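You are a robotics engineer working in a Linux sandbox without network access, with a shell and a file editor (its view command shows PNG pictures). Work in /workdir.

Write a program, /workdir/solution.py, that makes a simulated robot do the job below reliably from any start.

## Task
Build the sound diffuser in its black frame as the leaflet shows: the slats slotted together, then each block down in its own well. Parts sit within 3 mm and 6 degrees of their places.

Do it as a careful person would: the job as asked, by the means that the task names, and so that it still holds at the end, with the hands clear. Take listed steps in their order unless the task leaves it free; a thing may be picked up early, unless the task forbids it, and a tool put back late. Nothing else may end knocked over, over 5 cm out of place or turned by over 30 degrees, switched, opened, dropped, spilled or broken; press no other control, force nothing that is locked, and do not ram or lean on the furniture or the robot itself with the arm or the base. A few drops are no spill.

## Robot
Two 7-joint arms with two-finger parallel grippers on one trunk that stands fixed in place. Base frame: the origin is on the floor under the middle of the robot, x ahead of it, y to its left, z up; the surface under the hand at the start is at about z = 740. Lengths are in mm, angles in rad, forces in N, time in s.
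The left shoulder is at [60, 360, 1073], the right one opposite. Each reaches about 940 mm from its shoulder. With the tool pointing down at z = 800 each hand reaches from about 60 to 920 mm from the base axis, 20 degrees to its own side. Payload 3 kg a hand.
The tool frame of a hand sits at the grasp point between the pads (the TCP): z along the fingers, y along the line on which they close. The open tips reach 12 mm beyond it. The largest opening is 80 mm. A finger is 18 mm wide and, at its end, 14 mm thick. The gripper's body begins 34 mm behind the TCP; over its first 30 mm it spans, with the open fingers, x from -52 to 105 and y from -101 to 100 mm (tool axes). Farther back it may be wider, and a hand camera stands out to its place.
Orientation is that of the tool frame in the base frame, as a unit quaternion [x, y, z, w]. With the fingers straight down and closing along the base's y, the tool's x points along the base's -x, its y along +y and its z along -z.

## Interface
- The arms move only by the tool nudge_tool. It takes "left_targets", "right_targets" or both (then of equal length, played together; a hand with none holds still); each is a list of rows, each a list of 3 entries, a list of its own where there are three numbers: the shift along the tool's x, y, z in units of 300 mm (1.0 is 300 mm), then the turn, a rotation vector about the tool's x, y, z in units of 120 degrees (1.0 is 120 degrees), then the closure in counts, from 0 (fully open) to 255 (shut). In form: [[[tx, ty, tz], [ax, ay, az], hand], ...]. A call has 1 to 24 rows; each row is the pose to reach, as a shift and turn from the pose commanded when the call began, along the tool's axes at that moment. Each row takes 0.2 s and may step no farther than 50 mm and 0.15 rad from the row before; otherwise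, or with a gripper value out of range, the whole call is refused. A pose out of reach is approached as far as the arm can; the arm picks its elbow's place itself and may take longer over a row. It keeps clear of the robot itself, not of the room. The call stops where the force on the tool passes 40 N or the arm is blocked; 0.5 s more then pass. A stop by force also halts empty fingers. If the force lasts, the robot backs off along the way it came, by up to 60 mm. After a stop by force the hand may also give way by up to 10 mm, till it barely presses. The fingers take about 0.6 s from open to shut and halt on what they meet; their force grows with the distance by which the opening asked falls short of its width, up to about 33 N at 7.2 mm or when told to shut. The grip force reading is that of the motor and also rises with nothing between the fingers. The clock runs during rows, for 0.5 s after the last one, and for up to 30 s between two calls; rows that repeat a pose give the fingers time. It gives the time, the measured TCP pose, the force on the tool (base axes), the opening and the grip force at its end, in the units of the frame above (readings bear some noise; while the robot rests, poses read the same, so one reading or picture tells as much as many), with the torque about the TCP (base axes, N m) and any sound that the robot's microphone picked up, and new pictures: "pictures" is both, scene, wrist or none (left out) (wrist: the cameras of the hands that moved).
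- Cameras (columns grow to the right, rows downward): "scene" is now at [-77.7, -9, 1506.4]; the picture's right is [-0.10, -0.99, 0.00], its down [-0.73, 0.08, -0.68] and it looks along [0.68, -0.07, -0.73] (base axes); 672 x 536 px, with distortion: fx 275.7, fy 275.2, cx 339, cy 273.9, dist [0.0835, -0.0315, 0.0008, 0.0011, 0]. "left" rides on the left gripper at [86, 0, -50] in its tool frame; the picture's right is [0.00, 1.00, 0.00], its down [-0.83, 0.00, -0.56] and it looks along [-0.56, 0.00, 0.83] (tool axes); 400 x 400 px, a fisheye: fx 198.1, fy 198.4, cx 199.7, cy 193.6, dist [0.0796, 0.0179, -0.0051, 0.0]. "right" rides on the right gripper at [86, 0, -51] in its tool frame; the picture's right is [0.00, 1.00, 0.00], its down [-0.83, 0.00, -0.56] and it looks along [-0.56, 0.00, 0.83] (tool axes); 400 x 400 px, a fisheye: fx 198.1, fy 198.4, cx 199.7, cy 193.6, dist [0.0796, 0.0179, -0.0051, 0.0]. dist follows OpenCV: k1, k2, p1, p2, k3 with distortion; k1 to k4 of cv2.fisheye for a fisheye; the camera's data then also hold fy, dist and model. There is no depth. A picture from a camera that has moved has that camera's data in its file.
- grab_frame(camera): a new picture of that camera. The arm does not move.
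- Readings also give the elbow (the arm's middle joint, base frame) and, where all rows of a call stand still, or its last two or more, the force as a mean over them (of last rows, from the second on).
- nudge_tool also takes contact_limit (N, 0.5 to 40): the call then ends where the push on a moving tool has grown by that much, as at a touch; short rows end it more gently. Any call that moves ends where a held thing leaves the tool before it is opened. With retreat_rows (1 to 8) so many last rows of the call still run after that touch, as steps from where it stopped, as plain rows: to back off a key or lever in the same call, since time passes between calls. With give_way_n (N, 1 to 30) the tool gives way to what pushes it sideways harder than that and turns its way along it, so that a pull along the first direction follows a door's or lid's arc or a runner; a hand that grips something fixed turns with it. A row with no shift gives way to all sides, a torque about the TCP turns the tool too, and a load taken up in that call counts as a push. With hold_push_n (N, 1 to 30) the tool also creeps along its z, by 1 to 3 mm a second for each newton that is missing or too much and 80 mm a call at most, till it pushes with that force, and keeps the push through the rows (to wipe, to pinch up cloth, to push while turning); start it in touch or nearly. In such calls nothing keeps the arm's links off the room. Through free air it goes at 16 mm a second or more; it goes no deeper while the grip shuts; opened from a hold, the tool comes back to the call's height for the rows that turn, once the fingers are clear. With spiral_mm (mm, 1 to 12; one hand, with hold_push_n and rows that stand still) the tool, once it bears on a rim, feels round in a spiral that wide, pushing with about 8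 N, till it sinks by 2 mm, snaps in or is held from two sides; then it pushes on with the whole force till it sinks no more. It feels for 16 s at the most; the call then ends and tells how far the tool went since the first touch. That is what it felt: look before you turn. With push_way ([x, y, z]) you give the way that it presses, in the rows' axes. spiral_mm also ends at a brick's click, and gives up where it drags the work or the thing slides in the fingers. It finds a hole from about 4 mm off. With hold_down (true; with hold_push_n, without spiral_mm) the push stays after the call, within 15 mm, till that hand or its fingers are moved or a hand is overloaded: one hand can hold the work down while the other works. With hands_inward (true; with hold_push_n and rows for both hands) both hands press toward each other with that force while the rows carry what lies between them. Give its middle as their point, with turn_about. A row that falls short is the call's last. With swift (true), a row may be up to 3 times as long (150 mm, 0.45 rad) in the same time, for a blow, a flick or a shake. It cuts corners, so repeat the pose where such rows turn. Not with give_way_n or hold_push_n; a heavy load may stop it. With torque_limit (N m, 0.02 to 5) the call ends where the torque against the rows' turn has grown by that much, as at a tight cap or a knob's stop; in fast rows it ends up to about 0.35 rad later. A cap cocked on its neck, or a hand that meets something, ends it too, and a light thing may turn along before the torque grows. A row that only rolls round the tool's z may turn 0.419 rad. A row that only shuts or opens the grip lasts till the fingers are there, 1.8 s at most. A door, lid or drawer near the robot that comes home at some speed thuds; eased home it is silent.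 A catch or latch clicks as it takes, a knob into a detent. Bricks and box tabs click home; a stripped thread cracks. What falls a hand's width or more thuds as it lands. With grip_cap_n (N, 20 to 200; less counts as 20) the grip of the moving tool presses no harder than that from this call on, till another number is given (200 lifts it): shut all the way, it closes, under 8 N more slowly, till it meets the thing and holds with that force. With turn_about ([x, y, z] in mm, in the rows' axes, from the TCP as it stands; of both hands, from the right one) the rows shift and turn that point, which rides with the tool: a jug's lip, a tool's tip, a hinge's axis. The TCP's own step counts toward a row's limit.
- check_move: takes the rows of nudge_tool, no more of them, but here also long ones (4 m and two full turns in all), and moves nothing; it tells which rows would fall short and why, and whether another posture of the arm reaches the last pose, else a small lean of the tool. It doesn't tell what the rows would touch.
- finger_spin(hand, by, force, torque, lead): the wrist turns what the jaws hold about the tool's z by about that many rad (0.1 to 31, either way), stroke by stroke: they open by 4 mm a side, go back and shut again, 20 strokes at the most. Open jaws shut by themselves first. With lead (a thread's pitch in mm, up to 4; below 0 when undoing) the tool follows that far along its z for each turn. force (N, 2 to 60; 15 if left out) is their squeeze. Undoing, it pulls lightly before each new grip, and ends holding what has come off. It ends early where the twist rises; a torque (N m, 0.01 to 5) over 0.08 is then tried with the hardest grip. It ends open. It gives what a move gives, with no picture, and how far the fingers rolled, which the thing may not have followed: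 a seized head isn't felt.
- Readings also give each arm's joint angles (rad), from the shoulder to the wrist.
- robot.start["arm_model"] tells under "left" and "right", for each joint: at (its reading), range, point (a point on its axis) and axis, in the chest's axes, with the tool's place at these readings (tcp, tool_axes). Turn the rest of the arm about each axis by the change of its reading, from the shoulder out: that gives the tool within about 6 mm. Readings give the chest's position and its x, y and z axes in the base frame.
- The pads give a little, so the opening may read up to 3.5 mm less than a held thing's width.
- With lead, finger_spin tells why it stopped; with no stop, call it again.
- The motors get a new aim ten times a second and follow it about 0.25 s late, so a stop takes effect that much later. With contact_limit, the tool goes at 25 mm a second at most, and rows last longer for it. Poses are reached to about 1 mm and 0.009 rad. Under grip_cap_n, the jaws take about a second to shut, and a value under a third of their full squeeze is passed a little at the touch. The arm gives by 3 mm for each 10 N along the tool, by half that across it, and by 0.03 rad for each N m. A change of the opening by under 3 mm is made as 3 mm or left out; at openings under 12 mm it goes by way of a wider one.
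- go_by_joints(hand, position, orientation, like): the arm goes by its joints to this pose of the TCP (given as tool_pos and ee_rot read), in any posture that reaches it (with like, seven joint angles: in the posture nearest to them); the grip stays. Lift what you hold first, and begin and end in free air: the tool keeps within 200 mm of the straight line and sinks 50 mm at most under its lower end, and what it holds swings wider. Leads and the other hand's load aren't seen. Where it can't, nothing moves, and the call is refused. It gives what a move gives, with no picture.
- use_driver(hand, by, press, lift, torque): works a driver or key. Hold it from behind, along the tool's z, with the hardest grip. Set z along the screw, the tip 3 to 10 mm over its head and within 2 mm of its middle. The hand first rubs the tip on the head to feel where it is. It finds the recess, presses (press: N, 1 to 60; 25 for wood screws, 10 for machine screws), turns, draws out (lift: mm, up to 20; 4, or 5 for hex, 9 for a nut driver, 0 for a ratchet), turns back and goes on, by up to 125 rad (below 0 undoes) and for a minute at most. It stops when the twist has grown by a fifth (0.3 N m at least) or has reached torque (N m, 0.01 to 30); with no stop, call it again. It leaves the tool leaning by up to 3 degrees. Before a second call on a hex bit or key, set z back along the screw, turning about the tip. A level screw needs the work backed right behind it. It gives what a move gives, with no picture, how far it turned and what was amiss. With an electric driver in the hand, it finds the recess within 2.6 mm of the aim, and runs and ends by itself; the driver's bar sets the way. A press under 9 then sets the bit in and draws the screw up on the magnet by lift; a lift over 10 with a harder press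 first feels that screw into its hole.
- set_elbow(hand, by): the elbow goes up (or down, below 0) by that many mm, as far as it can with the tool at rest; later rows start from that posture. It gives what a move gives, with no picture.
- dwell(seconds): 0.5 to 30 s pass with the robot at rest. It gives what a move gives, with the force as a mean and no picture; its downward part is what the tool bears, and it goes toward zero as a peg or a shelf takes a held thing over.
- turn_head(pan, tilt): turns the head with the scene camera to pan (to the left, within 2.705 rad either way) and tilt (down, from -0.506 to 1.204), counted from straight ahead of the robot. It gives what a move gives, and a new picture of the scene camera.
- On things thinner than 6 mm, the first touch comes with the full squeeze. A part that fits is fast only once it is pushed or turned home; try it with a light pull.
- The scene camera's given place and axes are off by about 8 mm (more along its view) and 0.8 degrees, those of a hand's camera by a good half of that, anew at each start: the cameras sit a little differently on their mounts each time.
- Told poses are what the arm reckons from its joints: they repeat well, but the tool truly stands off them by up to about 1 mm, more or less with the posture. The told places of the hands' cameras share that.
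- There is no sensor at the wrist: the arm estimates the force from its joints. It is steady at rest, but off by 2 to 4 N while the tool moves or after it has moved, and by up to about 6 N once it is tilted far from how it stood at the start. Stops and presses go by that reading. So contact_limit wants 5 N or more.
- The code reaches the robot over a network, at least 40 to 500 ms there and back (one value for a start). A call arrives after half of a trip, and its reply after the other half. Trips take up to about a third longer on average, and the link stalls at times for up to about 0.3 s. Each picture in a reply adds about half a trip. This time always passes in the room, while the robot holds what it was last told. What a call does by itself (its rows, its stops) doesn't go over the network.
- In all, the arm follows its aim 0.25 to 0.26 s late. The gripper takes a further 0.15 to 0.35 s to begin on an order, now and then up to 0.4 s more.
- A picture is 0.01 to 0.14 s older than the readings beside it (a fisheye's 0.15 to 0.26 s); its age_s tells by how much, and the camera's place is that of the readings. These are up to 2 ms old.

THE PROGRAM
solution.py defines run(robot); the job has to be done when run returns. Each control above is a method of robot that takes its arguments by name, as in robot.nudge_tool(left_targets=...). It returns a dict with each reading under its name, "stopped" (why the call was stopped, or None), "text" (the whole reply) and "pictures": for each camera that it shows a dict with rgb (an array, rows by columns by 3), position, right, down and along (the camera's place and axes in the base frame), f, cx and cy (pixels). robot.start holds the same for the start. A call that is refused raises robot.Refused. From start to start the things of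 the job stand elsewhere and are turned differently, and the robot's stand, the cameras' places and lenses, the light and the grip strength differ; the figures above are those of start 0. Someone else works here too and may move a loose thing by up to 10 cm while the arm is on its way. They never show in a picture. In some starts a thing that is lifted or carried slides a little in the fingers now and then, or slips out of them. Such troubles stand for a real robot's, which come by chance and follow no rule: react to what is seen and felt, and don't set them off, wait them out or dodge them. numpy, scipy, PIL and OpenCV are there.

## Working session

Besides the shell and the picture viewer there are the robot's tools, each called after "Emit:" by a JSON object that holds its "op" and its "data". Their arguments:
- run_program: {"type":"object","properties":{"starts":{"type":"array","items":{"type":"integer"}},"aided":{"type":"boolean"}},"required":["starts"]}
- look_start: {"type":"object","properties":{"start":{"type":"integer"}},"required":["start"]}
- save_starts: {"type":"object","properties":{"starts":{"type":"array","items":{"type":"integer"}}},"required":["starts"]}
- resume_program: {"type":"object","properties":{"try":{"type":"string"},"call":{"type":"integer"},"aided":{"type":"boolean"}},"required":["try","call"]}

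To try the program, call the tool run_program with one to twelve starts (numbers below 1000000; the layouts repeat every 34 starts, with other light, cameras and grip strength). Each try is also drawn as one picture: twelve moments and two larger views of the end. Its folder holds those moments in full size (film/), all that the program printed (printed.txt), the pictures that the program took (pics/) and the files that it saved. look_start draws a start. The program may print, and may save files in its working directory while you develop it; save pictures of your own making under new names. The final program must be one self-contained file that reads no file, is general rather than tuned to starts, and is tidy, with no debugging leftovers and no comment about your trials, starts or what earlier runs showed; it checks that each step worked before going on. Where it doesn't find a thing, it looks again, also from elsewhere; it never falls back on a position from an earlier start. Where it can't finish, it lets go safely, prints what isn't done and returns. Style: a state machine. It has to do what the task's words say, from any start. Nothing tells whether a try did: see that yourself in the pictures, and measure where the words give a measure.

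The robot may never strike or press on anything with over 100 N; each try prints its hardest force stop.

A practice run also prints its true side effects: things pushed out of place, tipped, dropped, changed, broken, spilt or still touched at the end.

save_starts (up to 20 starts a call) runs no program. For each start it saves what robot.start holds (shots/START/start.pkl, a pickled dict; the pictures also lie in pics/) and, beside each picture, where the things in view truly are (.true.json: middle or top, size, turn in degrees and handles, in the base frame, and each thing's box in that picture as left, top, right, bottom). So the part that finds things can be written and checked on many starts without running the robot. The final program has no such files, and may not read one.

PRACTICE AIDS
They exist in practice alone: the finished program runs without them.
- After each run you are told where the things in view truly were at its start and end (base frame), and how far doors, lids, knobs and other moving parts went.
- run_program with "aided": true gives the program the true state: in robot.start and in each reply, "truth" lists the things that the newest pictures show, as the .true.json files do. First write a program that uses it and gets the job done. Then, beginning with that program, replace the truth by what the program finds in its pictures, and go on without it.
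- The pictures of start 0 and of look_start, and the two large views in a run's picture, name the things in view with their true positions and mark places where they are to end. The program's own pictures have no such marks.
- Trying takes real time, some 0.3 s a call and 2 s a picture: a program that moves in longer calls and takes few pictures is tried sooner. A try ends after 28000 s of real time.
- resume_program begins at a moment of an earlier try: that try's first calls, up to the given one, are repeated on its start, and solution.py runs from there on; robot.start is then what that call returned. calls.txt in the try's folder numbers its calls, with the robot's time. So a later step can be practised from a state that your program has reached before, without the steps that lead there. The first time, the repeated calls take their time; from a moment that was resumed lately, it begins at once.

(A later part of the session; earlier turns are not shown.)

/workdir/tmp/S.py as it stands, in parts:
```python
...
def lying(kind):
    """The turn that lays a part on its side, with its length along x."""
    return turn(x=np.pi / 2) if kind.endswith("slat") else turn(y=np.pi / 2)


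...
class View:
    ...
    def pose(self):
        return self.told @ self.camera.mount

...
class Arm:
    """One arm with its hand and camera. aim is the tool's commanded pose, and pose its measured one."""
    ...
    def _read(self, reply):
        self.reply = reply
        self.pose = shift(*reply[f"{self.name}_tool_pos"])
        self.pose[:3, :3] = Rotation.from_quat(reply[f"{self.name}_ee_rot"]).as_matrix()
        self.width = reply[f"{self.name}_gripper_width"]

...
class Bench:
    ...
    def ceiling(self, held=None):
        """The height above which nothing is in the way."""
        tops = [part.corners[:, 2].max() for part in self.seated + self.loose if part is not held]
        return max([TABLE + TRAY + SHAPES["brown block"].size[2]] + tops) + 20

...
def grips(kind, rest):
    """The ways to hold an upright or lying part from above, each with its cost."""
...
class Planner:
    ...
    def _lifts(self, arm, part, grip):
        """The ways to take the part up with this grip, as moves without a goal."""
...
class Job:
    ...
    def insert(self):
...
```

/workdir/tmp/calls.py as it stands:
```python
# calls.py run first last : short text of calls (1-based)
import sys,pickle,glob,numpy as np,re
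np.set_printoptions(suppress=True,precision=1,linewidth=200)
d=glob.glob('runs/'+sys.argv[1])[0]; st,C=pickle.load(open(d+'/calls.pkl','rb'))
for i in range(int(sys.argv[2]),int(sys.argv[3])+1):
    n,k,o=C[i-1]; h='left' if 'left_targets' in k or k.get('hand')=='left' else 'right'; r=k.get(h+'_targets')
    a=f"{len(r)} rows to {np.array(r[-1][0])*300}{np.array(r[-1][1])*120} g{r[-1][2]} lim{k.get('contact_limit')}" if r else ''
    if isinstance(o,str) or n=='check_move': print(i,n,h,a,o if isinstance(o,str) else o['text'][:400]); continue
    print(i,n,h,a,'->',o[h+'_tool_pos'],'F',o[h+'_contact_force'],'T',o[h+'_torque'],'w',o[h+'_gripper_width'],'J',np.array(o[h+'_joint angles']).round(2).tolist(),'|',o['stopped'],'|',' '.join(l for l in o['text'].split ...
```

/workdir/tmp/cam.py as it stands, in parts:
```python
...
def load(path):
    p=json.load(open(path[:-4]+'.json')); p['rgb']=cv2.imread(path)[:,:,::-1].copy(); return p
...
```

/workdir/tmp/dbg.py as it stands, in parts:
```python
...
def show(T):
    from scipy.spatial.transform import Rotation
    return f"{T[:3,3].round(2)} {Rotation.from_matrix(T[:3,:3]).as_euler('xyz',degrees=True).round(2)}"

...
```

```bash
cd /workdir; cat src/a_model.py; cat tmp/dev.py | head -120
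```

```text
"""Build the sound diffuser that the leaflet shows.

Every thing on the table is modelled as a few boxes. The hand cameras are calibrated on the black
frame, and the parts are located by fitting the edges of their models to the pictures. A state
machine (class Job) then brings one part after the other to its place and checks it there.
Lengths are in mm and poses are 4 x 4 matrices in the base frame, unless something else is said.
"""
import itertools
from collections import Counter
from contextlib import suppress
from dataclasses import dataclass, replace
from enum import Enum, auto

import cv2
import numpy as np
from scipy.spatial.transform import Rotation

# ---------------------------------------------------------------------------------------------
# Poses
# ---------------------------------------------------------------------------------------------

DEGREE = np.pi / 180


def shift(x=0.0, y=0.0, z=0.0):
    pose = np.eye(4)
    pose[:3, 3] = x, y, z
    return pose


def turn(x=0.0, y=0.0, z=0.0):
    """The pose that turns by this rotation vector."""
    pose = np.eye(4)
    pose[:3, :3] = cv2.Rodrigues(np.array([x, y, z], float))[0]
    return pose


def step(six):
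    """The pose for a shift and a rotation vector."""
    return shift(*six[:3]) @ turn(*six[3:])


def inverse(pose):
    back = np.eye(4)
    back[:3, :3] = pose[:3, :3].T
    back[:3, 3] = -pose[:3, :3].T @ pose[:3, 3]
    return back


def carry(pose, points):
    return np.asarray(points, float) @ pose[:3, :3].T + pose[:3, 3]


def rotation_vector(pose):
    return Rotation.from_matrix(pose[:3, :3]).as_rotvec()


def distance(a, b):
    return float(np.linalg.norm(a[:3, 3] - b[:3, 3]))


def angle(a, b):
    return float(np.linalg.norm(rotation_vector(inverse(a) @ b)))


def level(pose, height):
    """The pose at this height, with nothing but its yaw."""
    return shift(pose[0, 3], pose[1, 3], height) @ turn(z=np.arctan2(pose[1, 0], pose[0, 0]))


def unit(vectors):
    return vectors / (np.linalg.norm(vectors, axis=-1, keepdims=True) + 1e-12)


DOWN = turn(y=np.pi)                # the tool with its fingers straight down

# ---------------------------------------------------------------------------------------------
# The things
# ---------------------------------------------------------------------------------------------

TABLE = 740.0
TRAY = 4.0                          # a tray's floor over the table
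FLOOR, RIM = 18.0, 33.0             # the frame's floor and the top of its walls, over the table
PITCH = 45.0                        # from well to well
BLOCK = 38.0                        # a block's width
SLAT_HEIGHT = 28.0

# The leaflet's view from above, with the frame's yellow tab at the bottom, and its steps.
WELLS = (("green", "white", "brown", "orange", "green"),
         ("orange", "brown", None, "green", "white"),
         ("white", "orange", "white", "brown", "orange"))
STEPS = ("long slat", "short slat", "white block", "orange block", "green block", "brown block")


class Shape:
    """A union of boxes, with sample points on its outer edges and on its faces."""

    def __init__(self, colour, boxes, spacing=4.0):
        self.colour = colour
        self.boxes = np.array(boxes, float).reshape(-1, 3, 2).transpose(0, 2, 1)   # box, end, axis
        self.hull = np.array([[self.boxes[:, 0].min(0), self.boxes[:, 1].max(0)]])
        self.size = self.hull[0, 1] - self.hull[0, 0]
        self.corners = np.array(list(itertools.product(*self.hull[0].T)))
        edges, faces = [], []
        for box in self.boxes:
            size, axes = box[1] - box[0], np.eye(3)
            for i, j, k in ((0, 1, 2), (1, 2, 0), (2, 0, 1)):
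                for sj, sk in itertools.product((-1, 1), repeat=2):
                    a, b = sj * axes[j], sk * axes[k]
                    for t in self._spread(size[i], spacing):
                        point = box.mean(0) + t * axes[i] + (a + b) * size / 2
                        if not self._inside(point + 0.1 * np.array([a - b, b - a, a + b])).any():
                            edges.append((point, axes[i], a, b, -b * size, -a * size))
                for side, s, t in itertools.product((-1, 1), self._spread(size[j], 2.5 * spacing),
                                                    self._spread(size[k], 2.5 * spacing)):
                    normal = side * axes[i]
                    point = box.mean(0) + normal * size / 2 + s * axes[j] + t * axes[k]
                    if not self._inside(point[None] + 0.1 * normal)[0]:
                        faces.append((point, normal))
        # An edge sample: point, tangent, the normals of its two faces, the ways across these faces.
        self.edges = np.array(edges).transpose(1, 0, 2)
        self.faces = np.array(faces).transpose(1, 0, 2)

    @staticmethod
    def _spread(length, spacing):
        count = max(int(length / spacing), 2)
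        return ((np.arange(count) + 0.5) / count - 0.5) * max(length - 2.0, 2.0)

    def _inside(self, points):
        points = points[:, None]
        return ((points >= self.boxes[:, 0]) & (points <= self.boxes[:, 1])).all(2).any(1)


def teeth(half_length, slots, width):
    """The stretches of a bar that lie between its slots."""
    cuts = [(i - (slots - 1) / 2) * PITCH + side * width / 2 for i in range(slots) for side in (-1, 1)]
    ends = [-half_length, *cuts, half_length]
    return list(zip(ends[::2], ends[1::2]))


def slat_shape(length, slots, slots_up):
    half, upper, lower = length / 2, (0, SLAT_HEIGHT / 2), (-SLAT_HEIGHT / 2, 0)
    back, comb = (lower, upper) if slots_up else (upper, lower)
    return Shape("wood", [((-half, half), (-2.5, 2.5), back)]
                 + [(tooth, (-2.5, 2.5), comb) for tooth in teeth(half, slots, 6.6)])


def block_shape(colour, height):
    return Shape(colour, [[(-size / 2, size / 2) for size in (BLOCK, BLOCK, height)]])


def frame_shape():
    """The origin lies under the frame's middle, and x points away from the yellow tab."""
    wall = (FLOOR, RIM)
    boxes = [((-77.5, 77.5), (-122.5, 122.5), (0, FLOOR))]
    for side in (-1, 1):
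        def span(a, b):
            return sorted((side * a, side * b))
        boxes += [(span(71, 77.5), (-122.5, 122.5), wall), ((-71, 71), span(116, 122.5), wall)]
        boxes += [(span(65, 71), tooth, wall) for tooth in teeth(116, 4, 7.0)]
        boxes += [(tooth, span(110, 116), wall) for tooth in teeth(65, 2, 7.0)]
    return Shape("black", boxes, spacing=5.0)


SHAPES = {"frame": frame_shape(),
          "outline": Shape("black", frame_shape().hull.transpose(0, 2, 1), spacing=5.0),
          "leaflet": Shape("white", [((0, 10), (-210, 210), (0, 310))], spacing=50.0),
          "holder": Shape("grey", [(lugs, (-7, 7), (-14, -4)) for lugs in ((-50, -40), (40, 50))]),
          "long slat": slat_shape(230.5, 4, slots_up=True),
          "short slat": slat_shape(140.5, 2, slots_up=False),
          "white block": block_shape("white", 45),
          "orange block": block_shape("orange", 65),
          "green block": block_shape("green", 85),
          "brown block": block_shape("brown", 105)}


UPRIGHT = np.eye(4)


def lying(kind):
    """The turn that lays a part on its side, with its length along x."""
    return turn(x=np.pi / 2) if kind.endswith("slat") else turn(y=np.pi / 2)


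def extent(kind, rest):
    """A part's length, width and height when it is upright or lying."""
    return np.round(np.abs(rest[:3, :3]) @ SHAPES[kind].size)


@dataclass(eq=False)
class Body:
    kind: str
    pose: np.ndarray
    mark: float = 0.0               # how well the pictures bore it out when it was found

    @property
    def shape(self):
        return SHAPES[self.kind]

    @property
    def is_slat(self):
        return self.kind.endswith("slat")

    @property
    def corners(self):
        return carry(self.pose, self.shape.corners)

    @property
    def solids(self):
        return solids(self.pose, self.shape.boxes)

    @property
    def is_upright(self):
        return bool(self.pose[2, 2] > 0.7 or (self.pose[2, 2] < -0.7 and not self.is_slat))

    def equal_poses(self):
        """All poses that describe the part as it stands."""
        if self.is_slat:
            return [self.pose, self.pose @ turn(z=np.pi)]
        return [self.pose @ turn(x=flip) @ turn(z=k * np.pi / 2) for flip in (0, np.pi) for k in range(4)]


@dataclass(eq=False)
class Seat:
    """A place in the frame, with its pose in the frame's axes and the part that sits there."""
    kind: str
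    name: str
    pose: np.ndarray
    part: Body = None


def make_seats():
    def seat(kind, name, x, y, yaw=0.0):
        return Seat(kind, f"{kind}, {name}", shift(x, y, FLOOR + SHAPES[kind].size[2] / 2) @ turn(z=yaw))

    seats = [seat("long slat", f"row {i + 1}", (0.5 - i) * PITCH, 0, np.pi / 2) for i in range(2)]
    seats += [seat("short slat", f"column {j + 1}", 0, (1.5 - j) * PITCH) for j in range(4)]
    seats += [seat(f"{colour} block", f"row {i + 1}, column {j + 1}", (1 - i) * PITCH, (2 - j) * PITCH)
              for i, row in enumerate(WELLS) for j, colour in enumerate(row) if colour]
    return sorted(seats, key=lambda s: STEPS.index(s.kind))


def hand_boxes(opening):
    """The hand in its tool frame: first the fingers (6 boxes), then its body (3), then the rest."""
    boxes = []
    for width, (near, far), reach in ((9, (0, 14), (-9, 12)), (10, (7, 22), (-23, -9)),
                                      (11, (11, 26), (-34, -23))):
        boxes += [((-width, width), sorted((side * (opening / 2 + near), side * (opening / 2 + far))), reach)
                  for side in (-1, 1)]
    boxes += [((-19, 19), (-101, 101), (-50, -34)), ((-26, 26), (-103, 103), (-72, -50)),
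              ((-33, 33), (-104, 104), (-125, -72)),
              ((-52, -26), (-22, 22), (-90, -50)),          # connector
              ((68, 105), (-15, 15), (-70, -31)),           # camera
              ((26, 80), (-8, 8), (-95, -52)),              # its bracket
              ((-58, 58), (-58, 58), (-265, -125))]         # wrist
    return np.array(boxes, float).transpose(0, 2, 1)


def crosses(start, ends, boxes, margin=0.0):
    """Which of the lines from start to ends pass through one of the boxes?"""
    way = ends - start
    way = np.where(np.abs(way) < 1e-9, 1e-9, way)[:, None]
    a, b = (boxes[:, 0] - margin - start) / way, (boxes[:, 1] + margin - start) / way
    enter, leave = np.minimum(a, b).max(2), np.maximum(a, b).min(2)
    return ((enter < leave) & (enter < 1) & (leave > 0)).any(1)


def solids(pose, boxes):
    """Boxes at a pose, as rows of centre, three axes and half sizes."""
    rows = np.empty((len(boxes), 5, 3))
    rows[:, 0], rows[:, 1:4] = carry(pose, boxes.mean(1)), pose[:3, :3].T
    rows[:, 4] = (boxes[:, 1] - boxes[:, 0]) / 2
    return rows


def gaps(a, b):
    """For each pair of solids a lower bound of their distance, below 0 if they may overlap."""
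    between = b[None, :, 0] - a[:, None, 0]
    cosines = np.abs(np.einsum("aik,bjk->abij", a[:, 1:4], b[:, 1:4]))
    along_a = (np.abs(np.einsum("aik,abk->abi", a[:, 1:4], between))
               - a[:, None, 4] - np.einsum("abij,bj->abi", cosines, b[:, 4]))
    along_b = (np.abs(np.einsum("bjk,abk->abj", b[:, 1:4], between))
               - b[None, :, 4] - np.einsum("abij,ai->abj", cosines, a[:, 4]))
    return np.maximum(along_a.max(2), along_b.max(2))




# ======================= development add-on (not part of the final file) =======================
import pickle as _pk, time as _tm
np.set_printoptions(suppress=True, precision=2, linewidth=200)
_LOG = []; _RNG = []
def _p(*a): _LOG.append(' '.join(str(x) for x in a))
def _sh(T): return f"{T[:3,3].round(1)}{Rotation.from_matrix(T[:3,:3]).as_euler('xyz',degrees=True).round(1)}"
def _wrap(cls, name, after):
    f = getattr(cls, name)
    def g(s, *a, **k):
        pre = [x.pose.copy() for x in a if isinstance(x, Body)]
        r = f(s, *a, **k); after(s, a, k, r, pre); return r
    setattr(cls, name, g)
class _Rec:
    def __init__(s, r): s._r = r; s.start = r.start; s.Refused = r.Refused; s.calls = []; s.t = 0; s.n = 0
    job = None; plan = None; done = 0
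    def _due(s, k):
        j = s.job
        if not (s.plan and j.held and 'contact_limit' not in k and j.move.arm.name + '_targets' in k): return False
        rows = k[j.move.arm.name + '_targets']
        if rows[0][2] < 250 or np.linalg.norm(rows[-1][0]) < 0.05: return False
        s.plan[0] -= 1
        return s.plan[0] < 0
    def _drop(s, k):
        arm = s.job.move.arm; key = arm.name + '_targets'; rows = k[key]; cut = int(s.plan[1] * max(len(rows) - 4, 1)); s.plan = None; s.done += 1
        g = round(255 * (1 - (arm.width + 8) / 80))
        if _DROP.get('scatter') and s.lifting:
            R = _RNG[0]; part = s.job.held; low = s.job.move.grip
            T = shift(*R.uniform(-1, 1, 2) * _DROP['scatter'][0]) @ shift(z=R.uniform(*_DROP['scatter'][2])) @ arm.aim @ turn(x=R.uniform(-1, 1) * _DROP['scatter'][1] * DEGREE)
            if _DROP.get('topple') and not part.is_slat: T = shift(z=max(TABLE + 125 - T[2, 3], 0)) @ level(T @ DOWN, T[2, 3]) @ turn(z=R.uniform(-0.5, 0.5)) @ DOWN @ turn(y=0.9)
            if part.is_slat: T[1, 3] = arm.aim[1, 3] + R.normal(0, 3)
            up = shift(z=T[2, 3] - arm.aim[2, 3]) @ arm.aim
            rows = arm._rows(arm.between(arm.aim, up) + arm.between(up, T) + [T] * 3)[key]; cut = len(rows) - 2; g = 90
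            if not part.is_slat: g = 0
        s._r.nudge_tool(**{key: rows[:cut] + [[r[0], r[1], g] for r in rows[cut:cut + 3]]})
        o = s._r.nudge_tool(**{key: [[[0, 0, 0], [0, 0, 0], 255]] * 2})
        _p('   DROPPED on purpose at', o[arm.name + '_tool_pos'])
        o['stopped'] = 'the held thing left the tool'; return o
    def __getattr__(s, n):
        def g(**k):
            s.n += 1
            try: o = s._drop(k) if n == 'nudge_tool' and s._due(k) else getattr(s._r, n)(**k)
            except s._r.Refused as e:
                s.calls.append((n, k, str(e))); _p('REFUSED', n, e); raise
            c = dict(o); c.pop('truth', None)
            if c.get('pictures'): c['pictures'] = {h: {kk: vv for kk, vv in p.items() if kk != 'rgb'} for h, p in c['pictures'].items()}
            s.calls.append((n, k, c)); s.t = o.get('time_s', s.t)
            if n == 'check_move' and 'fall short' in o['text']: _p('   check', o['text'][:300])
            if n == 'go_by_joints': _p('   joints', k['hand'], o[k['hand'] + '_elbow'])
            return o
        return g
_SNAP = []
def _snap(what, b, views, part=None, extra=None):
    bodies = b.bodies
    _SNAP.append(dict(what=what, call=_ROB[0].n, views=[(v.tag, v.tool, v.opening_, v.camera.mount.copy()) for v in views],
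        frame=b.frame and b.frame.pose.copy(), leaflet=b.leaflet and b.leaflet.pose.copy(), seats=[s.part and s.part.pose.copy() for s in b.seats] if False else [None if s.part is None else s.part.pose.copy() for s in b.seats],
        loose=[(p.kind, p.pose.copy()) for p in b.loose], part=None if part is None else (part.kind, part.pose.copy(), bodies.index(part) if part in bodies else None), extra=extra))
_ROB = []
def _pre(cls, name, before):
    f = getattr(cls, name)
    def g(s, *a, **k):
        before(s, a, k); return f(s, *a, **k)
    setattr(cls, name, g)
def _hooks(rob):
    _ROB.append(rob)
    def vw(s, a, k, r, p): r.tag = (rob.n, s.name); r.opening_ = s.width
    _wrap(Arm, 'view', vw)
    _pre(Bench, 'track_frame', lambda s, a, k: _snap('frame', s, a[0], None, (a[1:], k)))
    _pre(Bench, 'find_parts', lambda s, a, k: _snap('parts', s, s.views, None, a + tuple(k.values())))
    _pre(Bench, 'judge_guess', lambda s, a, k: (_snap('judge', s, s.views, None, [(g.kind, g.pose.copy()) for g in s.guesses]), _p('   guess', s.guesses[0].kind, _sh(s.guesses[0].pose), round(s.guesses[0].mark, 2), 'of', len(s.guesses)), setattr(s, 'g0', s.guesses[0]), setattr(s, 'l0', list(s.loose))))
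    _wrap(Bench, 'judge_guess', lambda s, a, k, r, p: _p('   judged', round(s.g0.mark, 2), [f'{b.kind} {_sh(b.pose)} {b.mark:.2f}' for b in s.loose if b not in s.l0], 'missing', dict(s.missing)))
    _pre(Bench, 'find_grip', lambda s, a, k: _snap('grip', s, a[0], a[1], a[2]))
    _pre(Bench, 'examine', lambda s, a, k: len(a[0]) <= 3 and _snap('examine', s, a[0], a[1], a[2:]))
    _wrap(Bench, 'track_frame', lambda s, a, k, r, p: _p('   frame', round(r, 2), _sh(s.frame.pose)))
    _wrap(Bench, 'calibrate', lambda s, a, k, r, p: _p('   mount', r, _sh(a[0][0].camera.mount), _sh(s.frame.pose)))
    _wrap(Bench, 'find_leaflet', lambda s, a, k, r, p: _p('   leaflet', s.leaflet and _sh(s.leaflet.pose)))
    _wrap(Bench, 'find_parts', lambda s, a, k, r, p: _p('   parts', *[f'\n      {b.kind} {_sh(b.pose)} {getattr(b,"seen",0):.2f}' for b in s.loose], '\n      missing', dict(s.missing)))
    def ex(s, a, k, r, p):
        a[1].seen = r
        if len(a[0]) <= 3: _p('   examine', a[1].kind, round(r, 2), 'moved', _sh(inverse(p[0]) @ a[1].pose))
    _wrap(Bench, 'examine', ex)
    _wrap(Bench, 'find_grip', lambda s, a, k, r, p: _p('   grip', round(support([Matches(a[0][0], a[1], s.bodies, 2)]), 2), 'part moved in tool', _sh(inverse(r) @ a[2])))
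    def fo(s, a, k, r, p):
        if len(a) > 1 and a[1] or k.get('touch'):
            _p('   touch', a[1] if len(a) > 1 else k.get('touch'), 'STOP' if r else 'free', 'short of end', (s.pose[:3, 3] - a[0][-1][:3, 3]).round(1), 'F', s.reply[s.name + '_contact_force'], 'T', s.reply[s.name + '_torque'])
    _wrap(Arm, 'follow', fo)
    for st in State:
        n = st.name.lower()
        if hasattr(Job, n):
            def mk(n, f):
                def g(s):
                    t = _tm.process_time(); _p(f'#{len(rob.calls)} t{rob.t:.0f}', n.upper()); r = f(s); t = _tm.process_time() - t
                    if t > 3: _p(f'   cpu {t:.0f}')
                    m = s.move
                    if n == 'plan' and m and r is State.APPROACH:
                        _p('==', m.arm.name, m.seat.name if m.seat else ('handover ' if m.onward else 'aside ') + m.part.kind, 'from', _sh(m.start), 'to', _sh(m.goal), 'grip', _sh(m.grip @ DOWN), 'cost', round(m.cost, 1), 'open', round(m.opening), 'slant', round(m.slant / DEGREE))
                    if n == 'plan' and m and r is State.APPROACH:
                        rob.plan = None
                        if any(w in m.part.kind for w in _DROP['kinds']) and (m.seat or not _DROP.get('topple')) and (m.start[0, 3] < 690 or not _DROP.get('topple') or _RNG[0].random() < 0.4) and rob.done < _DROP['most'] and _RNG[0].random() < _DROP['p']:
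                            rob.plan = [0, 0.7 * _RNG[0].random()] if _RNG[0].random() < _DROP['lift'] else [1, _RNG[0].uniform(_DROP.get('late', 0), 1)]
                        rob.lifting = bool(rob.plan and rob.plan[0] == 0)
                        if _DROP['until'] and _DROP['until'] in s.bench.open_seats[0].kind: return State.FINISH
                    if n == 'insert': _p('   end at', _sh(inverse(m.goal) @ m.arm.pose @ inverse(m.grip)), 'tries', s.tries)
                    if n == 'grasp': _p('   width', m.arm.width)
                    return r
                return g
            setattr(Job, n, mk(n, getattr(Job, n)))
    _wrap(Job, 'trouble', lambda s, a, k, r, p: _p('!!! TROUBLE', a[0]))
def run(robot):
    import warnings; warnings.simplefilter('ignore')
    rob = _Rec(robot); _hooks(rob); Job.MOST_TROUBLES = 9 + _DROP['most']
    _RNG.append(np.random.default_rng(_DROP['seed'] + int(robot.start['pictures']['scene']['rgb'][::40, ::40].sum())))
    import builtins
    g = globals(); g['print'] = lambda *a: builtins.print(*a) if not str(a[0]).startswith('Placed') else None
    rob.job = Job(rob)
    try: rob.job.run()
    finally:
        open('log.txt', 'w').write('\n'.join(_LOG) + '\n')
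        st = dict(robot.start); st.pop('pictures', None); st.pop('truth', None)
```

```bash
cd /workdir; grep -n "" runs/020_start69/log.txt | sed -n '/#296/,/#330/p' | cut -c1-260 | head -60; echo ...; grep -n "" runs/020_start69/log.txt | sed -n '/#476/,$p' | cut -c1-260 | head -70
```

```text
388:#296 t803 CHECK
389:   examine green block 0.92 moved [-1.9 -0.  -1.9][-0.  -0.1  0.1]
390:#296 t803 PLAN
391:   cpu 4
392:== right aside green block from [ 769.1 -398.8  784.9][-0.1 -0.  -1.7] to [ 591.7 -559.7  782.5][0. 0. 0.] grip [ 0.   0.  32.5][ 0. -0. 90.] cost 0.4 open 58 slant 0
393:#297 t803 APPROACH
394:   examine green block 0.91 moved [ 0.1  1.6 -0.8][ 0.1 -0.1  0.3]
395:#298 t811 GRASP
396:   touch 7 free short of end [ 0.1  0.4 -0.3] F [0.2, 0.5, 0.7] T [-0.01, 0.05, 0.19]
397:   width 38.0
398:#301 t818 CARRY
399:   grip 0.87 part moved in tool [ 0.4  0.2 -0.9][-0.1 -0.1  0. ]
400:#303 t823 SET_DOWN
401:   touch 8 free short of end [-0.2  0.6  0.4] F [0.1, -0.2, 0.7] T [-0.06, -0.09, 0.24]
402:   touch 6 STOP short of end [-0.6 -0.3  1.4] F [0.1, -0.4, 2.0] T [-0.16, 0.04, 0.16]
403:#306 t832 RELEASE
404:#308 t836 CHECK
405:   examine green block 0.78 moved [-0.3 -0.7 -2. ][ 0.1 -0.   0. ]
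406:#308 t836 PLAN
407:== right aside orange block from [ 645.  -329.5  761. ][-30.4  90.  -48.7] to [ 471.7 -399.7  772.5][0. 0. 0.] grip [ 0.   0.  25.3][  0. -45.   0.] cost 13.3 open 64 slant -10
408:#309 t836 APPROACH
409:   examine orange block 0.91 moved [ 0.2 -0.4 -1.6][-0.5 -0.  -0. ]
410:#311 t846 GRASP
411:   touch 7 STOP short of end [1.  0.4 3. ] F [-0.4, 0.5, 0.4] T [-0.06, 0.0, 0.21]
412:   width 38.0
413:#315 t858 CARRY
414:   grip 0.83 part moved in tool [-1.8  0.5  3. ][-0.1  0.1  0.1]
415:#317 t864 SET_DOWN
416:   touch 8 free short of end [-0.1 -0.1 25.1] F [-0.4, -0.4, 1.9] T [0.08, 0.07, 0.29]
417:   touch 6 free short of end [ 1.1 -0.2 29.9] F [-0.7, 1.0, 1.7] T [-0.03, -0.02, 0.06]
418:!!! TROUBLE there is no room for the orange block
419:#321 t874 RECOVER
420:   joints right [-37.1, -341.0, 1383.9]
421:#325 t885 CARRY
422:   grip 0.88 part moved in tool [-0.   0.1 -0.3][-0.1  1.4  0. ]
423:#326 t890 SET_DOWN
424:   touch 8 free short of end [ 0.6  0.2 -0.3] F [-0.6, 0.2, 0.0] T [-0.02, 0.0, 0.22]
425:   touch 6 free short of end [0.8 0.6 1.4] F [-2.9, 0.6, 4.6] T [-0.03, 0.19, 0.23]
426:#329 t899 RELEASE
427:#331 t903 RECOVER
428:#332 t906 SURVEY
429:   frame 0.68 [ 610.7 -140.   740.3][-0.  -0.   0.3]
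430:   parts 
431:      brown block [787.2  72.6 792.4][-0.1 -0.  -1.2] 0.87 
432:      brown block [394.2 -41.6 789.5][-0.1 -0.1  1.2] 0.88 
433:      brown block [784.4 232.6 795.7][ 0.  -0.   2.6] 0.74 
434:      green block [ 389.5 -238.6  780.5][ 0.  -0.1  0.2] 0.91 
435:      green block [ 592.  -561.9  780. ][ 0.  -0.1 -0.2] 0.91 
436:      green block [ 768.5 -469.2  784.1][-0.  -0.1 -1.9] 0.90 
437:      orange block [ 393.7 -439.4  759.1][37.8 90.  37.2] 0.81 
438:      missing {}
439:#341 t934 LOOK_CLOSER
440:#341 t934 PLAN
441:   joints left [-51.0, 416.0, 1375.1]
442:== right aside orange block from [ 393.7 -439.4  759.1][37.8 90.  37.2] to [ 471.5 -399.2  772.5][0. 0. 0.] grip [-6.   0.  25.5][  0. -40.   0.] cost 6.2 open 58 slant 0
443:#344 t942 APPROACH
444:   examine orange block 0.73 moved [-0.  -0.5 -1.5][-0.1 -0.   0. ]
445:#345 t946 GRASP
446:   touch 7 free short of end [-0.   0.5 -0.2] F [-0.6, 0.3, -0.3] T [-0.09, 0.12, 0.18]
447:   width 38.0
...
598:#476 t1333 LOOK_CLOSER
599:#476 t1333 PLAN
600:== right aside green block from [ 474.3 -345.4  757.4][ 63.   90.  -29.9] to [ 470.6 -440.5  782.5][0. 0. 0.] grip [-6.   0.  35.3][  0. -45.   0.] cost 7.1 open 58 slant 0
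601:#477 t1333 APPROACH
602:   examine green block 0.88 moved [-0.  -0.1 -1.1][-0.2 -0.   0. ]
603:#479 t1345 GRASP
604:   touch 7 free short of end [-0.3 -0.7  0.4] F [0.9, 1.6, 0.9] T [-0.13, 0.2, 0.28]
605:   width 38.0
606:#482 t1354 CARRY
607:   grip 0.88 part moved in tool [-0.7  0.3  0.7][ 0.   0.4 -0.1]
608:#485 t1363 SET_DOWN
609:   touch 8 free short of end [ 0.7 -0.5 19.5] F [-0.3, 1.5, 1.6] T [-0.08, 0.22, 0.19]
610:   touch 6 free short of end [ 1.3 -1.  26.6] F [-0.7, 0.5, 1.6] T [-0.03, 0.1, 0.18]
611:!!! TROUBLE there is no room for the green block
612:#488 t1372 RECOVER
613:REFUSED go_by_joints it found no way there; nothing moved
614:!!! TROUBLE it found no way there; nothing moved
615:#493 t1378 RECOVER
616:REFUSED go_by_joints it found no way there; nothing moved
617:!!! TROUBLE it found no way there; nothing moved
618:#496 t1381 RECOVER
619:REFUSED go_by_joints it found no way there; nothing moved
620:!!! TROUBLE it found no way there; nothing moved
621:#499 t1383 RECOVER
622:REFUSED go_by_joints it found no way there; nothing moved
623:!!! TROUBLE it found no way there; nothing moved
624:#502 t1386 RECOVER
625:REFUSED go_by_joints it found no way there; nothing moved
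626:!!! TROUBLE it found no way there; nothing moved
627:#505 t1389 RECOVER
628:REFUSED go_by_joints it found no way there; nothing moved
629:!!! TROUBLE it found no way there; nothing moved
630:#508 t1392 RECOVER
631:REFUSED go_by_joints it found no way there; nothing moved
632:!!! TROUBLE it found no way there; nothing moved
633:#511 t1394 RECOVER
634:REFUSED go_by_joints it found no way there; nothing moved
635:!!! TROUBLE it found no way there; nothing moved
636:#514 t1397 RECOVER
637:REFUSED go_by_joints it found no way there; nothing moved
638:!!! TROUBLE it found no way there; nothing moved
639:#517 t1399 RECOVER
640:REFUSED go_by_joints it found no way there; nothing moved
641:!!! TROUBLE it found no way there; nothing moved
642:#520 t1402 FINISH
643:   touch 7 STOP short of end [-0.4 -1.5 64.6] F [-0.3, 0.3, 4.3] T [0.04, 0.02, -0.01]
644:   joints right [-36.0, -341.0, 1385.1]
```

```bash
cd /workdir; grep -n "" runs/020_start75/log.txt | sed -n '/#379/,$p' | cut -c1-260 | head -90; ls runs/020_start75 runs/020_start75/film
```

```text
496:#379 t956 LOOK_CLOSER
497:#379 t956 PLAN
498:== right green block, row 1, column 5 from [ 815.6 -475.3  784.3][-0.  -0.1 -0.3] to [ 705.4 -230.   800.1][-0.3 -0.1  0. ] grip [ 0.   0.  32.5][ 0. -0. 90.] cost 0.6 open 58 slant 0
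499:#380 t956 APPROACH
500:   examine green block 0.92 moved [ 0.   2.9 -0.7][-0.   0.   0.3]
501:#381 t960 GRASP
502:   touch 7 free short of end [ 0.1  0.8 -0.7] F [-0.7, 0.9, 1.1] T [0.06, -0.03, -0.06]
503:   width 38.2
504:#384 t967 CARRY
505:   grip 0.87 part moved in tool [ 1.4  0.2 -1.8][-0.2  0.6  0. ]
506:   frame 0.86 [ 660.5 -140.2  738.8][-0. -0.  0.]
507:#386 t971 ALIGN
508:   touch 8 free short of end [ 0.6  0.  -0.1] F [1.1, -0.8, 1.8] T [0.14, 0.02, -0.08]
509:   grip 0.86 part moved in tool [-0.2 -0.1 -0.1][ 0.  -0.2  0. ]
510:   frame 0.77 [ 659.9 -139.4  738.3][-0.1 -0.   0. ]
511:#389 t978 INSERT
512:   touch 8 free short of end [ 0.6 -0.3 -0.7] F [0.8, 0.5, 2.3] T [0.11, 0.1, -0.2]
513:   touch 22 free short of end [0.8 0.5 4.9] F [-3.4, -1.2, 11.2] T [-0.06, 0.03, -0.27]
514:   end at [ 0.9  0.5 -0. ][-0.2  0.1  0.1] tries 0
515:#393 t984 RELEASE
516:#395 t987 CHECK
517:   frame 0.77 [ 660.3 -139.5  738.5][-0.1 -0.   0.1]
518:   examine green block 0.91 moved [ 0.6 -0.  -0.8][-0.5 -0.3 -0. ]
519:#395 t987 PLAN
520:!!! TROUBLE no way is seen to place a green block
521:   cpu 74
522:#395 t987 RECOVER
523:   joints right [-23.9, -290.0, 1381.0]
524:#397 t1021 SURVEY
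525:   frame 0.78 [ 661.  -140.1  739.5][ 0. -0. -0.]
526:   parts 
527:      brown block [838.1  75.9 794.5][-0.  -0.1 -1.4] 0.84 
528:      brown block [838.6 235.8 795.1][-0.  -0.1 -1.6] 0.86 
529:      brown block [402.1 -38.9 790.7][-0.  -0.2  0.4] 0.92 
530:      green block [ 802.4 -210.6  757.6][88.  -0.7  7.7] 0.88 
531:      missing {}
532:#404 t1038 LOOK_CLOSER
533:#404 t1038 PLAN
534:!!! TROUBLE no way is seen to place a green block
535:   cpu 74
536:#404 t1038 FINISH
runs/020_start75:
calls.pkl
calls.txt
film
film.png
log.txt
pics
printed.txt
snaps.pkl
solution.py

runs/020_start75/film:
00_0s.png
01_43s.png
02_80s.png
03_122s.png
04_177s.png
05_249s.png
06_319s.png
07_438s.png
08_613s.png
09_815s.png
10_904s.png
11_1071s.png
```

```bash
cd /workdir; cat tmp/t14.py; cat tmp/t22.py; python3 tmp/calls.py 020_start69 314 326 2>&1 | cut -c1-420; python3 tmp/calls.py 020_start69 482 494 2>&1 | cut -c1-420
```

```text
# re-plan offline from the last snapshot of a run
import sys; sys.path.insert(0,'/workdir/tmp')
from dbg import *
import S
run=glob.glob('runs/'+sys.argv[1])[0]; call=int(sys.argv[2])
sn=[s for s in snaps(run) if s['what'] in('parts','judge') and s['call']<=call][-1]; b,V,_=restore(S,run,sn); b.views=V
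if sn['what']=='judge': b.guesses=[S.Body(k,p) for k,p in sn['extra']]; b.judge_guess()
else: b.find_parts(True)
class Rob: Refused=KeyError
r=Rob(); r.start=pickle.load(open(run+'/calls.pkl','rb'))[0]
arms=[S.Arm(r,'left'),S.Arm(r,'right')]; P=S.Planner(b,arms,lambda m:True); t=time.time()
print([(p.kind,show(p.pose)) for p in b.loose if p.kind==b.open_seats[0].kind])
m=P.next_move(); print(time.time()-t, m and (m.arm.name,m.part.kind,show(m.take),show(m.goal),m.cost,m.opening,m.slant,m.onward is not None))
import sys; sys.argv=['',sys.argv[1],sys.argv[2]]
src=open('/workdir/tmp/t14.py').read().split('m=P.next_move')[0]; exec(src)
P.ceiling=b.ceiling()
part=[p for p in b.loose if p.kind==b.open_seats[0].kind][0]
goal=b.frame.pose@b.open_seats[0].pose
print('goal',show(goal))
for spot in b.free_spots(part,S.UPRIGHT)[:15]:
    before,part.pose=part.pose,spot
    f=P._ways(part,goal); part.pose=before
    ms=P._moves([part],spot,S.UPRIGHT)
    print(spot[:2,3].round(), f and (f[0].arm.name,round(f[0].cost,1)), [(m.arm.name,round(m.cost,1),len(m.blockers)) for m in ms[:2]])
314 nudge_tool right 1 rows to [ 0.5 -0.1 -0.5][ 0. -0. -0.] g51 limNone -> [668.3, -336.8, 767.0] F [-0.3, 0.6, -0.3] T [-0.06, 0.02, 0.2] w 64.0 J [-0.1, 1.21, 0.19, 0.94, -0.05, 1.79, 0.44] | None | right joints allow a turn about the tool's z of: [1.745, -4.363]
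315 nudge_tool right 2 rows to [0. 0. 0.][0. 0. 0.] g255 limNone -> [668.5, -336.9, 767.4] F [-0.4, 0.8, -1.2] T [-0.09, 0.02, 0.22] w 38.0 J [-0.1, 1.21, 0.19, 0.94, -0.05, 1.79, 0.44] | None | right joints allow a turn about the tool's z of: [1.745, -4.363]
316 nudge_tool right 6 rows to [ 87.3 -21.8 -87.4][-0. -0.  0.] g255 limNone -> [668.1, -336.9, 893.0] F [-0.1, 1.3, -0.4] T [-0.04, 0.11, 0.29] w 38.0 J [-0.12, 0.99, 0.2, 1.01, -0.02, 1.94, 0.45] | None | right joints allow a turn about the tool's z of: [1.745, -4.363]
317 nudge_tool right 17 rows to [ 120.1 -120.3   97.3][ -8.4 -77.  -20.4] g255 limNone -> [486.0, -399.2, 930.0] F [0.3, 0.9, 0.8] T [-0.07, 0.16, 0.23] w 38.0 J [0.46, -0.15, -0.54, 2.93, 0.16, -0.21, -0.25] | None | right joints allow a turn about the tool's z of: [3.491, -4.363]
318 nudge_tool right 1 rows to [-0.8 -0.  -1.4][ 0. -0. -0.] g255 limNone -> [486.1, -399.1, 931.2] F [0.5, 0.8, 0.6] T [-0.05, 0.13, 0.24] w 38.0 J [0.44, -0.16, -0.52, 2.93, 0.17, -0.2, -0.26] | None | right joints allow a turn about the tool's z of: [3.491, -4.538]
319 nudge_tool right 1 rows to [ 2.7 -0.7 -1.6][ 0.  -0.1 -0.1] g255 limNone -> [483.7, -399.7, 930.8] F [1.1, 1.1, 1.5] T [0.0, 0.21, 0.2] w 38.0 J [0.44, -0.16, -0.51, 2.94, 0.17, -0.2, -0.27] | None | right joints allow a turn about the tool's z of: [3.491, -4.363]
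320 nudge_tool right 3 rows to [ 62.1   0.3 101.5][0. 0. 0.] g255 lim8 -> [482.7, -400.3, 837.4] F [-0.4, -0.4, 1.9] T [0.08, 0.07, 0.29] w 38.0 J [-0.02, 0.28, -0.16, 2.87, -0.23, -0.57, 0.07] | None | right hand out of reach, approached as far as the arm can: row 3 (row 3: joint 6 at its end (1 is at the shoulder); short by 25.0 mm and 0.0 rad) right joints allow a turn about the tool's z of: [2.443, -3.84]
321 nudge_tool right 7 rows to [ 6.8  0.  11.1][0. 0. 0.] g255 lim6 -> [483.9, -400.4, 829.2] F [-0.7, 1.0, 1.7] T [-0.03, -0.02, 0.06] w 38.0 J [-0.39, 0.32, 0.26, 2.86, 0.0, -0.57, -0.17] | None | right hand out of reach, approached as far as the arm can: row 6 (row 6: joint 6 at its end (1 is at the shoulder); short by 3.0 mm and 0.0 rad) right joints allow a turn about the tool's z of: [2.443, -3.665]
322 nudge_tool right 6 rows to [ -68.9   -0.4 -112.6][ 0. -0. -0.] g255 limNone -> [484.9, -400.6, 960.7] F [-1.4, 1.7, 0.1] T [-0.08, 0.07, 0.07] w 38.0 J [0.4, -0.27, -0.75, 2.84, -1.03, -0.0, 0.66] | None | right joints allow a turn about the tool's z of: [3.142, -4.538]
323 nudge_tool right 4 rows to [16.9  0.3 24.1][ 0.1 -0.5 -0.2] g255 limNone -> [482.8, -400.1, 931.6] F [-1.0, 1.2, 1.7] T [-0.12, 0.17, 0.29] w 38.0 J [1.04, -0.49, -1.44, 2.73, -1.74, 0.23, 1.18] | None | right joints allow a turn about the tool's z of: [1.047, -6.283]
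324 nudge_tool right 5 rows to [  24.4  -39.9 -118.8][-0.1 31.5  0.1] g255 limNone -> [400.6, -440.4, 1019.6] F [-0.2, 1.1, 0.9] T [-0.25, 0.01, 0.28] w 38.0 J [0.76, -0.93, -0.94, 2.7, -0.76, 1.22, 0.38] | None | right joints allow a turn about the tool's z of: [3.142, -4.363]
325 go_by_joints right  -> [399.7, -439.6, 1020.4] F [-0.9, -0.1, -0.6] T [-0.02, 0.14, 0.09] w 38.0 J [-0.21, -0.56, -0.02, 2.76, -0.02, 0.95, -0.21] | None | 
326 nudge_tool right 10 rows to [-18.5   0.2 129. ][-0.2 44.8 -0.5] g255 limNone -> [418.2, -440.2, 891.1] F [0.3, 0.8, -1.1] T [0.02, 0.31, 0.3] w 38.0 J [-0.19, 0.24, 0.03, 2.27, -0.12, 1.41, -0.1] | None | right joints allow a turn about the tool's z of: [2.269, -3.665]
482 nudge_tool right 2 rows to [0. 0. 0.][0. 0. 0.] g255 limNone -> [472.2, -380.4, 764.0] F [0.6, 1.8, 0.9] T [-0.11, 0.21, 0.29] w 38.0 J [-0.41, 0.47, 0.14, 2.42, 1.06, 0.82, 0.36] | None | right joints allow a turn about the tool's z of: [1.745, -5.411]
483 nudge_tool right 6 rows to [ 92.4   0.1 -92.4][ 0. -0. -0.] g255 limNone -> [472.0, -379.7, 894.0] F [0.3, 1.1, 0.8] T [-0.1, 0.08, 0.06] w 38.0 J [-0.41, 0.08, 0.11, 2.53, 0.92, 1.02, 0.62] | None | right joints allow a turn about the tool's z of: [1.396, -4.189]
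484 nudge_tool right 22 rows to [  0.9   9.3 -79.2][ 13.6 -58.  -88.9] g255 limNone -> [479.4, -435.5, 951.1] F [-0.2, 0.1, 1.3] T [0.05, 0.19, 0.12] w 38.0 J [-0.08, -0.24, -0.11, 2.91, 0.01, -0.01, -0.06] | None | right joints allow a turn about the tool's z of: [3.142, -4.538]
485 nudge_tool right 5 rows to [-0.7 -4.9  1.2][-4.  -6.6 -6.7] g255 limNone -> [480.2, -440.5, 950.5] F [0.1, 0.8, 1.2] T [-0.05, 0.2, 0.05] w 38.0 J [0.42, -0.24, -0.67, 2.95, -0.02, -0.2, -0.26] | None | right joints allow a turn about the tool's z of: [3.665, -4.538]
486 nudge_tool right 1 rows to [ 0.7 -0.3 -0.7][-0.  -0.4  0.1] g255 limNone -> [478.9, -440.4, 950.4] F [0.4, 0.9, 1.2] T [-0.09, 0.24, 0.04] w 38.0 J [0.41, -0.25, -0.66, 2.96, -0.02, -0.2, -0.26] | None | right joints allow a turn about the tool's z of: [3.665, -4.538]
487 nudge_tool right 3 rows to [67.5 -0.2 98. ][0. 0. 0.] g255 lim8 -> [479.4, -441.3, 850.8] F [-0.3, 1.5, 1.6] T [-0.08, 0.22, 0.19] w 38.0 J [2.19, -0.32, -2.46, 2.89, -0.0, -0.57, -0.35] | None | right hand out of reach, approached as far as the arm can: row 3 (row 3: joint 6 at its end (1 is at the shoulder); short by 20.0 mm and 0.0 rad) right joints allow a turn about the tool's z of: [2.443, -3.491]
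488 nudge_tool right 7 rows to [ 7.4 -0.  10.7][0. 0. 0.] g255 lim6 -> [480.0, -441.8, 844.9] F [-0.7, 0.5, 1.6] T [-0.03, 0.1, 0.18] w 38.0 J [2.2, -0.35, -2.47, 2.88, 0.0, -0.57, -0.38] | None | right hand out of reach, approached as far as the arm can: row 5 (row 5: joint 6 at its end (1 is at the shoulder); short by 3.0 mm and 0.017 rad) right joints allow a turn about the tool's z of: [2.443, -3.491]
489 nudge_tool right 6 rows to [ -74.8    0.2 -108.7][-0. -0.  0.] g255 limNone -> [481.9, -442.5, 976.2] F [-0.2, 1.5, 2.3] T [-0.12, 0.1, 0.02] w 38.0 J [1.77, 0.18, -2.31, 2.6, -1.83, -0.43, 1.45] | None | right joints allow a turn about the tool's z of: [0.698, -5.236]
490 nudge_tool right 4 rows to [17.1  1.6 19.7][ 0.5 -0.7  0.3] g255 limNone -> [478.7, -441.0, 950.8] F [0.5, 0.9, 1.8] T [-0.01, 0.2, 0.08] w 38.0 J [1.81, 0.13, -2.35, 2.74, -1.44, -0.38, 1.02] | None | right joints allow a turn about the tool's z of: [1.047, -4.712]
491 nudge_tool right 5 rows to [  25.3    0.8 -102. ][ 0.1 34.5 -0.1] g255 limNone -> [450.0, -440.7, 974.8] F [-0.3, 0.7, 2.0] T [0.08, 0.15, 0.26] w 38.0 J [1.48, 0.25, -1.96, 2.44, -2.35, -0.57, 2.05] | None | right hand out of reach, approached as far as the arm can: row 2 (row 2: joint 6, 7 at its end (1 is at the shoulder); short by 5.0 mm and 0.035 rad) right joints allow a turn about the tool's z of: [0.0, -6
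492 nudge_tool right 7 rows to [ 29.2   0.9 -60.8][ 0.1 22.3  0.1] g255 limNone -> [449.2, -440.8, 974.6] F [-0.4, 0.6, 2.1] T [0.09, 0.19, 0.3] w 38.0 J [1.48, 0.25, -1.97, 2.45, -2.34, -0.57, 2.05] | None | right hand out of reach, approached as far as the arm can: row 1 (row 1: joint 6, 7 at its end (1 is at the shoulder); short by 16.0 mm and 0.087 rad) right joints allow a turn about the tool's z of: [0.0, -6.10
493 go_by_joints right  it found no way there; nothing moved
494 nudge_tool right 4 rows to [ 28.3   1.  -60.7][ 0.1 22.3  0.1] g255 limNone -> [447.8, -440.7, 974.3] F [0.0, 0.9, 2.0] T [0.02, 0.24, 0.33] w 38.0 J [1.5, 0.25, -1.98, 2.46, -2.34, -0.57, 2.04] | None | right hand out of reach, approached as far as the arm can: row 1 (row 1: joint 6, 7 at its end (1 is at the shoulder); short by 16.0 mm and 0.087 rad) right joints allow a turn about the tool's z of: [0.0, -6.109
```

View /workdir/runs/020_start75/film/11_1071s.png

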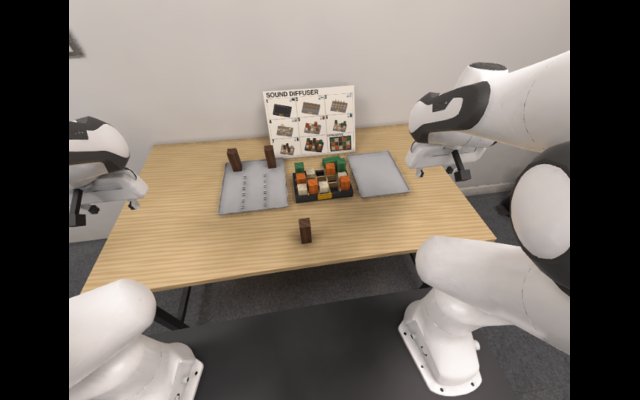

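```bash
cd /workdir; cp src/*.py tmp/src_ctx6/ 2>/dev/null; mkdir -p tmp/src_ctx7; cp src/*.py tmp/src_ctx7/; cat > tmp/t30.py <<'E'
import sys; sys.argv=['',sys.argv[1],sys.argv[2]]
src=open('/workdir/tmp/t14.py').read().split('m=P.next_move')[0]; exec(src)
P.ceiling=b.ceiling()
for part in [p for p in b.loose if not p.is_upright]:
  print(part.kind, show(part.pose))
  for rest in (S.UPRIGHT, S.lying(part.kind)):
    L=[(c+l.cost,a.name,show(l.take),l.slant,len(l.blockers)) for c,g in S.grips(part.kind,rest) for a in arms for l in P._lifts(a,part,g)]
    print(len(L), sorted(L)[:4])
E
python3 tmp/t30.py 020_start75 379
cat > tmp/t31.py <<'E'
# predicted against read joint 6
import sys,glob,pickle; sys.path.insert(0,'/workdir/tmp')
import numpy as np, S
np.set_printoptions(suppress=True,precision=2,linewidth=200)
rows=[]
for run in sorted(glob.glob('runs/0[12]*'))[-40:]:
    try: st,calls=pickle.load(open(run+'/calls.pkl','rb'))
    except Exception as e: continue
    class R: start=st
    for name in('left','right'):
        a=S.Arm(R,name)
        for n,k,o in calls:
            if isinstance(o,dict) and name+'_targets' in k and name+'_tool_pos' in o:
                a._read(o); pose=a.pose
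                way=pose[:3,3]-a.HAND*pose[:3,2]-a.shoulder
                along=way@pose[:3,2]; d=np.hypot(along,np.linalg.norm(way-along*pose[:3,2])-88)
                J=o[name+'_joint angles']
                rows.append([J[5],J[4],np.arccos(along/np.linalg.norm(way)),np.linalg.norm(way),d,a.elbow_drift,*way,*pose[:3,2],a.side, 'out of reach' in o['text']])
rows=np.array(rows); np.save('tmp/j6.npy',rows); print(rows.shape); print(np.percentile(rows[:,0],[0,0.1,1,5,50,95,100]), np.percentile(abs(rows[:,1]),[50,95,99,99.9,100]))
E
python3 tmp/t31.py
```

```text
[('green block', '[ 815.63 -475.27  784.33] [-0.   -0.08 -0.25]'), ('green block', '[ 801.98 -209.69  756.96] [88.02 -0.71  7.52]')]
green block [ 801.98 -209.69  756.96] [88.02 -0.71  7.52]
12 [(np.float64(12.916682370756323), 'right', '[ 805.47 -244.79  767.04] [164.23 -46.89 109.52]', np.float64(0.17453292519943295), 0), (np.float64(12.916682370756323), 'right', '[ 805.47 -244.79  767.04] [164.23 -46.89 109.52]', np.float64(0.17453292519943295), 0), (np.float64(12.916682370756323), 'right', '[ 805.47 -244.79  767.04] [164.23 -46.89 109.52]', np.float64(0.17453292519943295), 0), (np.float64(12.916682370756323), 'right', '[ 805.47 -244.79  767.04] [164.23 -46.89 109.52]', np.float64(0.17453292519943295), 0)]
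106 [(np.float64(4.532744244651839), 'right', '[ 805.52 -237.47  766.93] [-179.29   -1.98  -82.51]', np.float64(0.0), 0), (np.float64(4.532744244651839), 'right', '[ 805.52 -237.47  766.93] [-179.29   -1.98  -82.51]', np.float64(0.0), 0), (np.float64(5.01274424465184), 'right', '[ 805.38 -237.21  774.93] [-179.29   -1.98  -82.51]', np.float64(0.0), 0), (np.float64(5.01274424465184), 'right', '[ 805.38 -237.21  774.93] [-179.29   -1.98  -82.51]', np.float64(0.0), 0)]
(13339, 14)
[-0.58 -0.57  0.07  0.32  0.81  1.14  2.37] [0.21 0.9  1.33 2.6  2.86]
```

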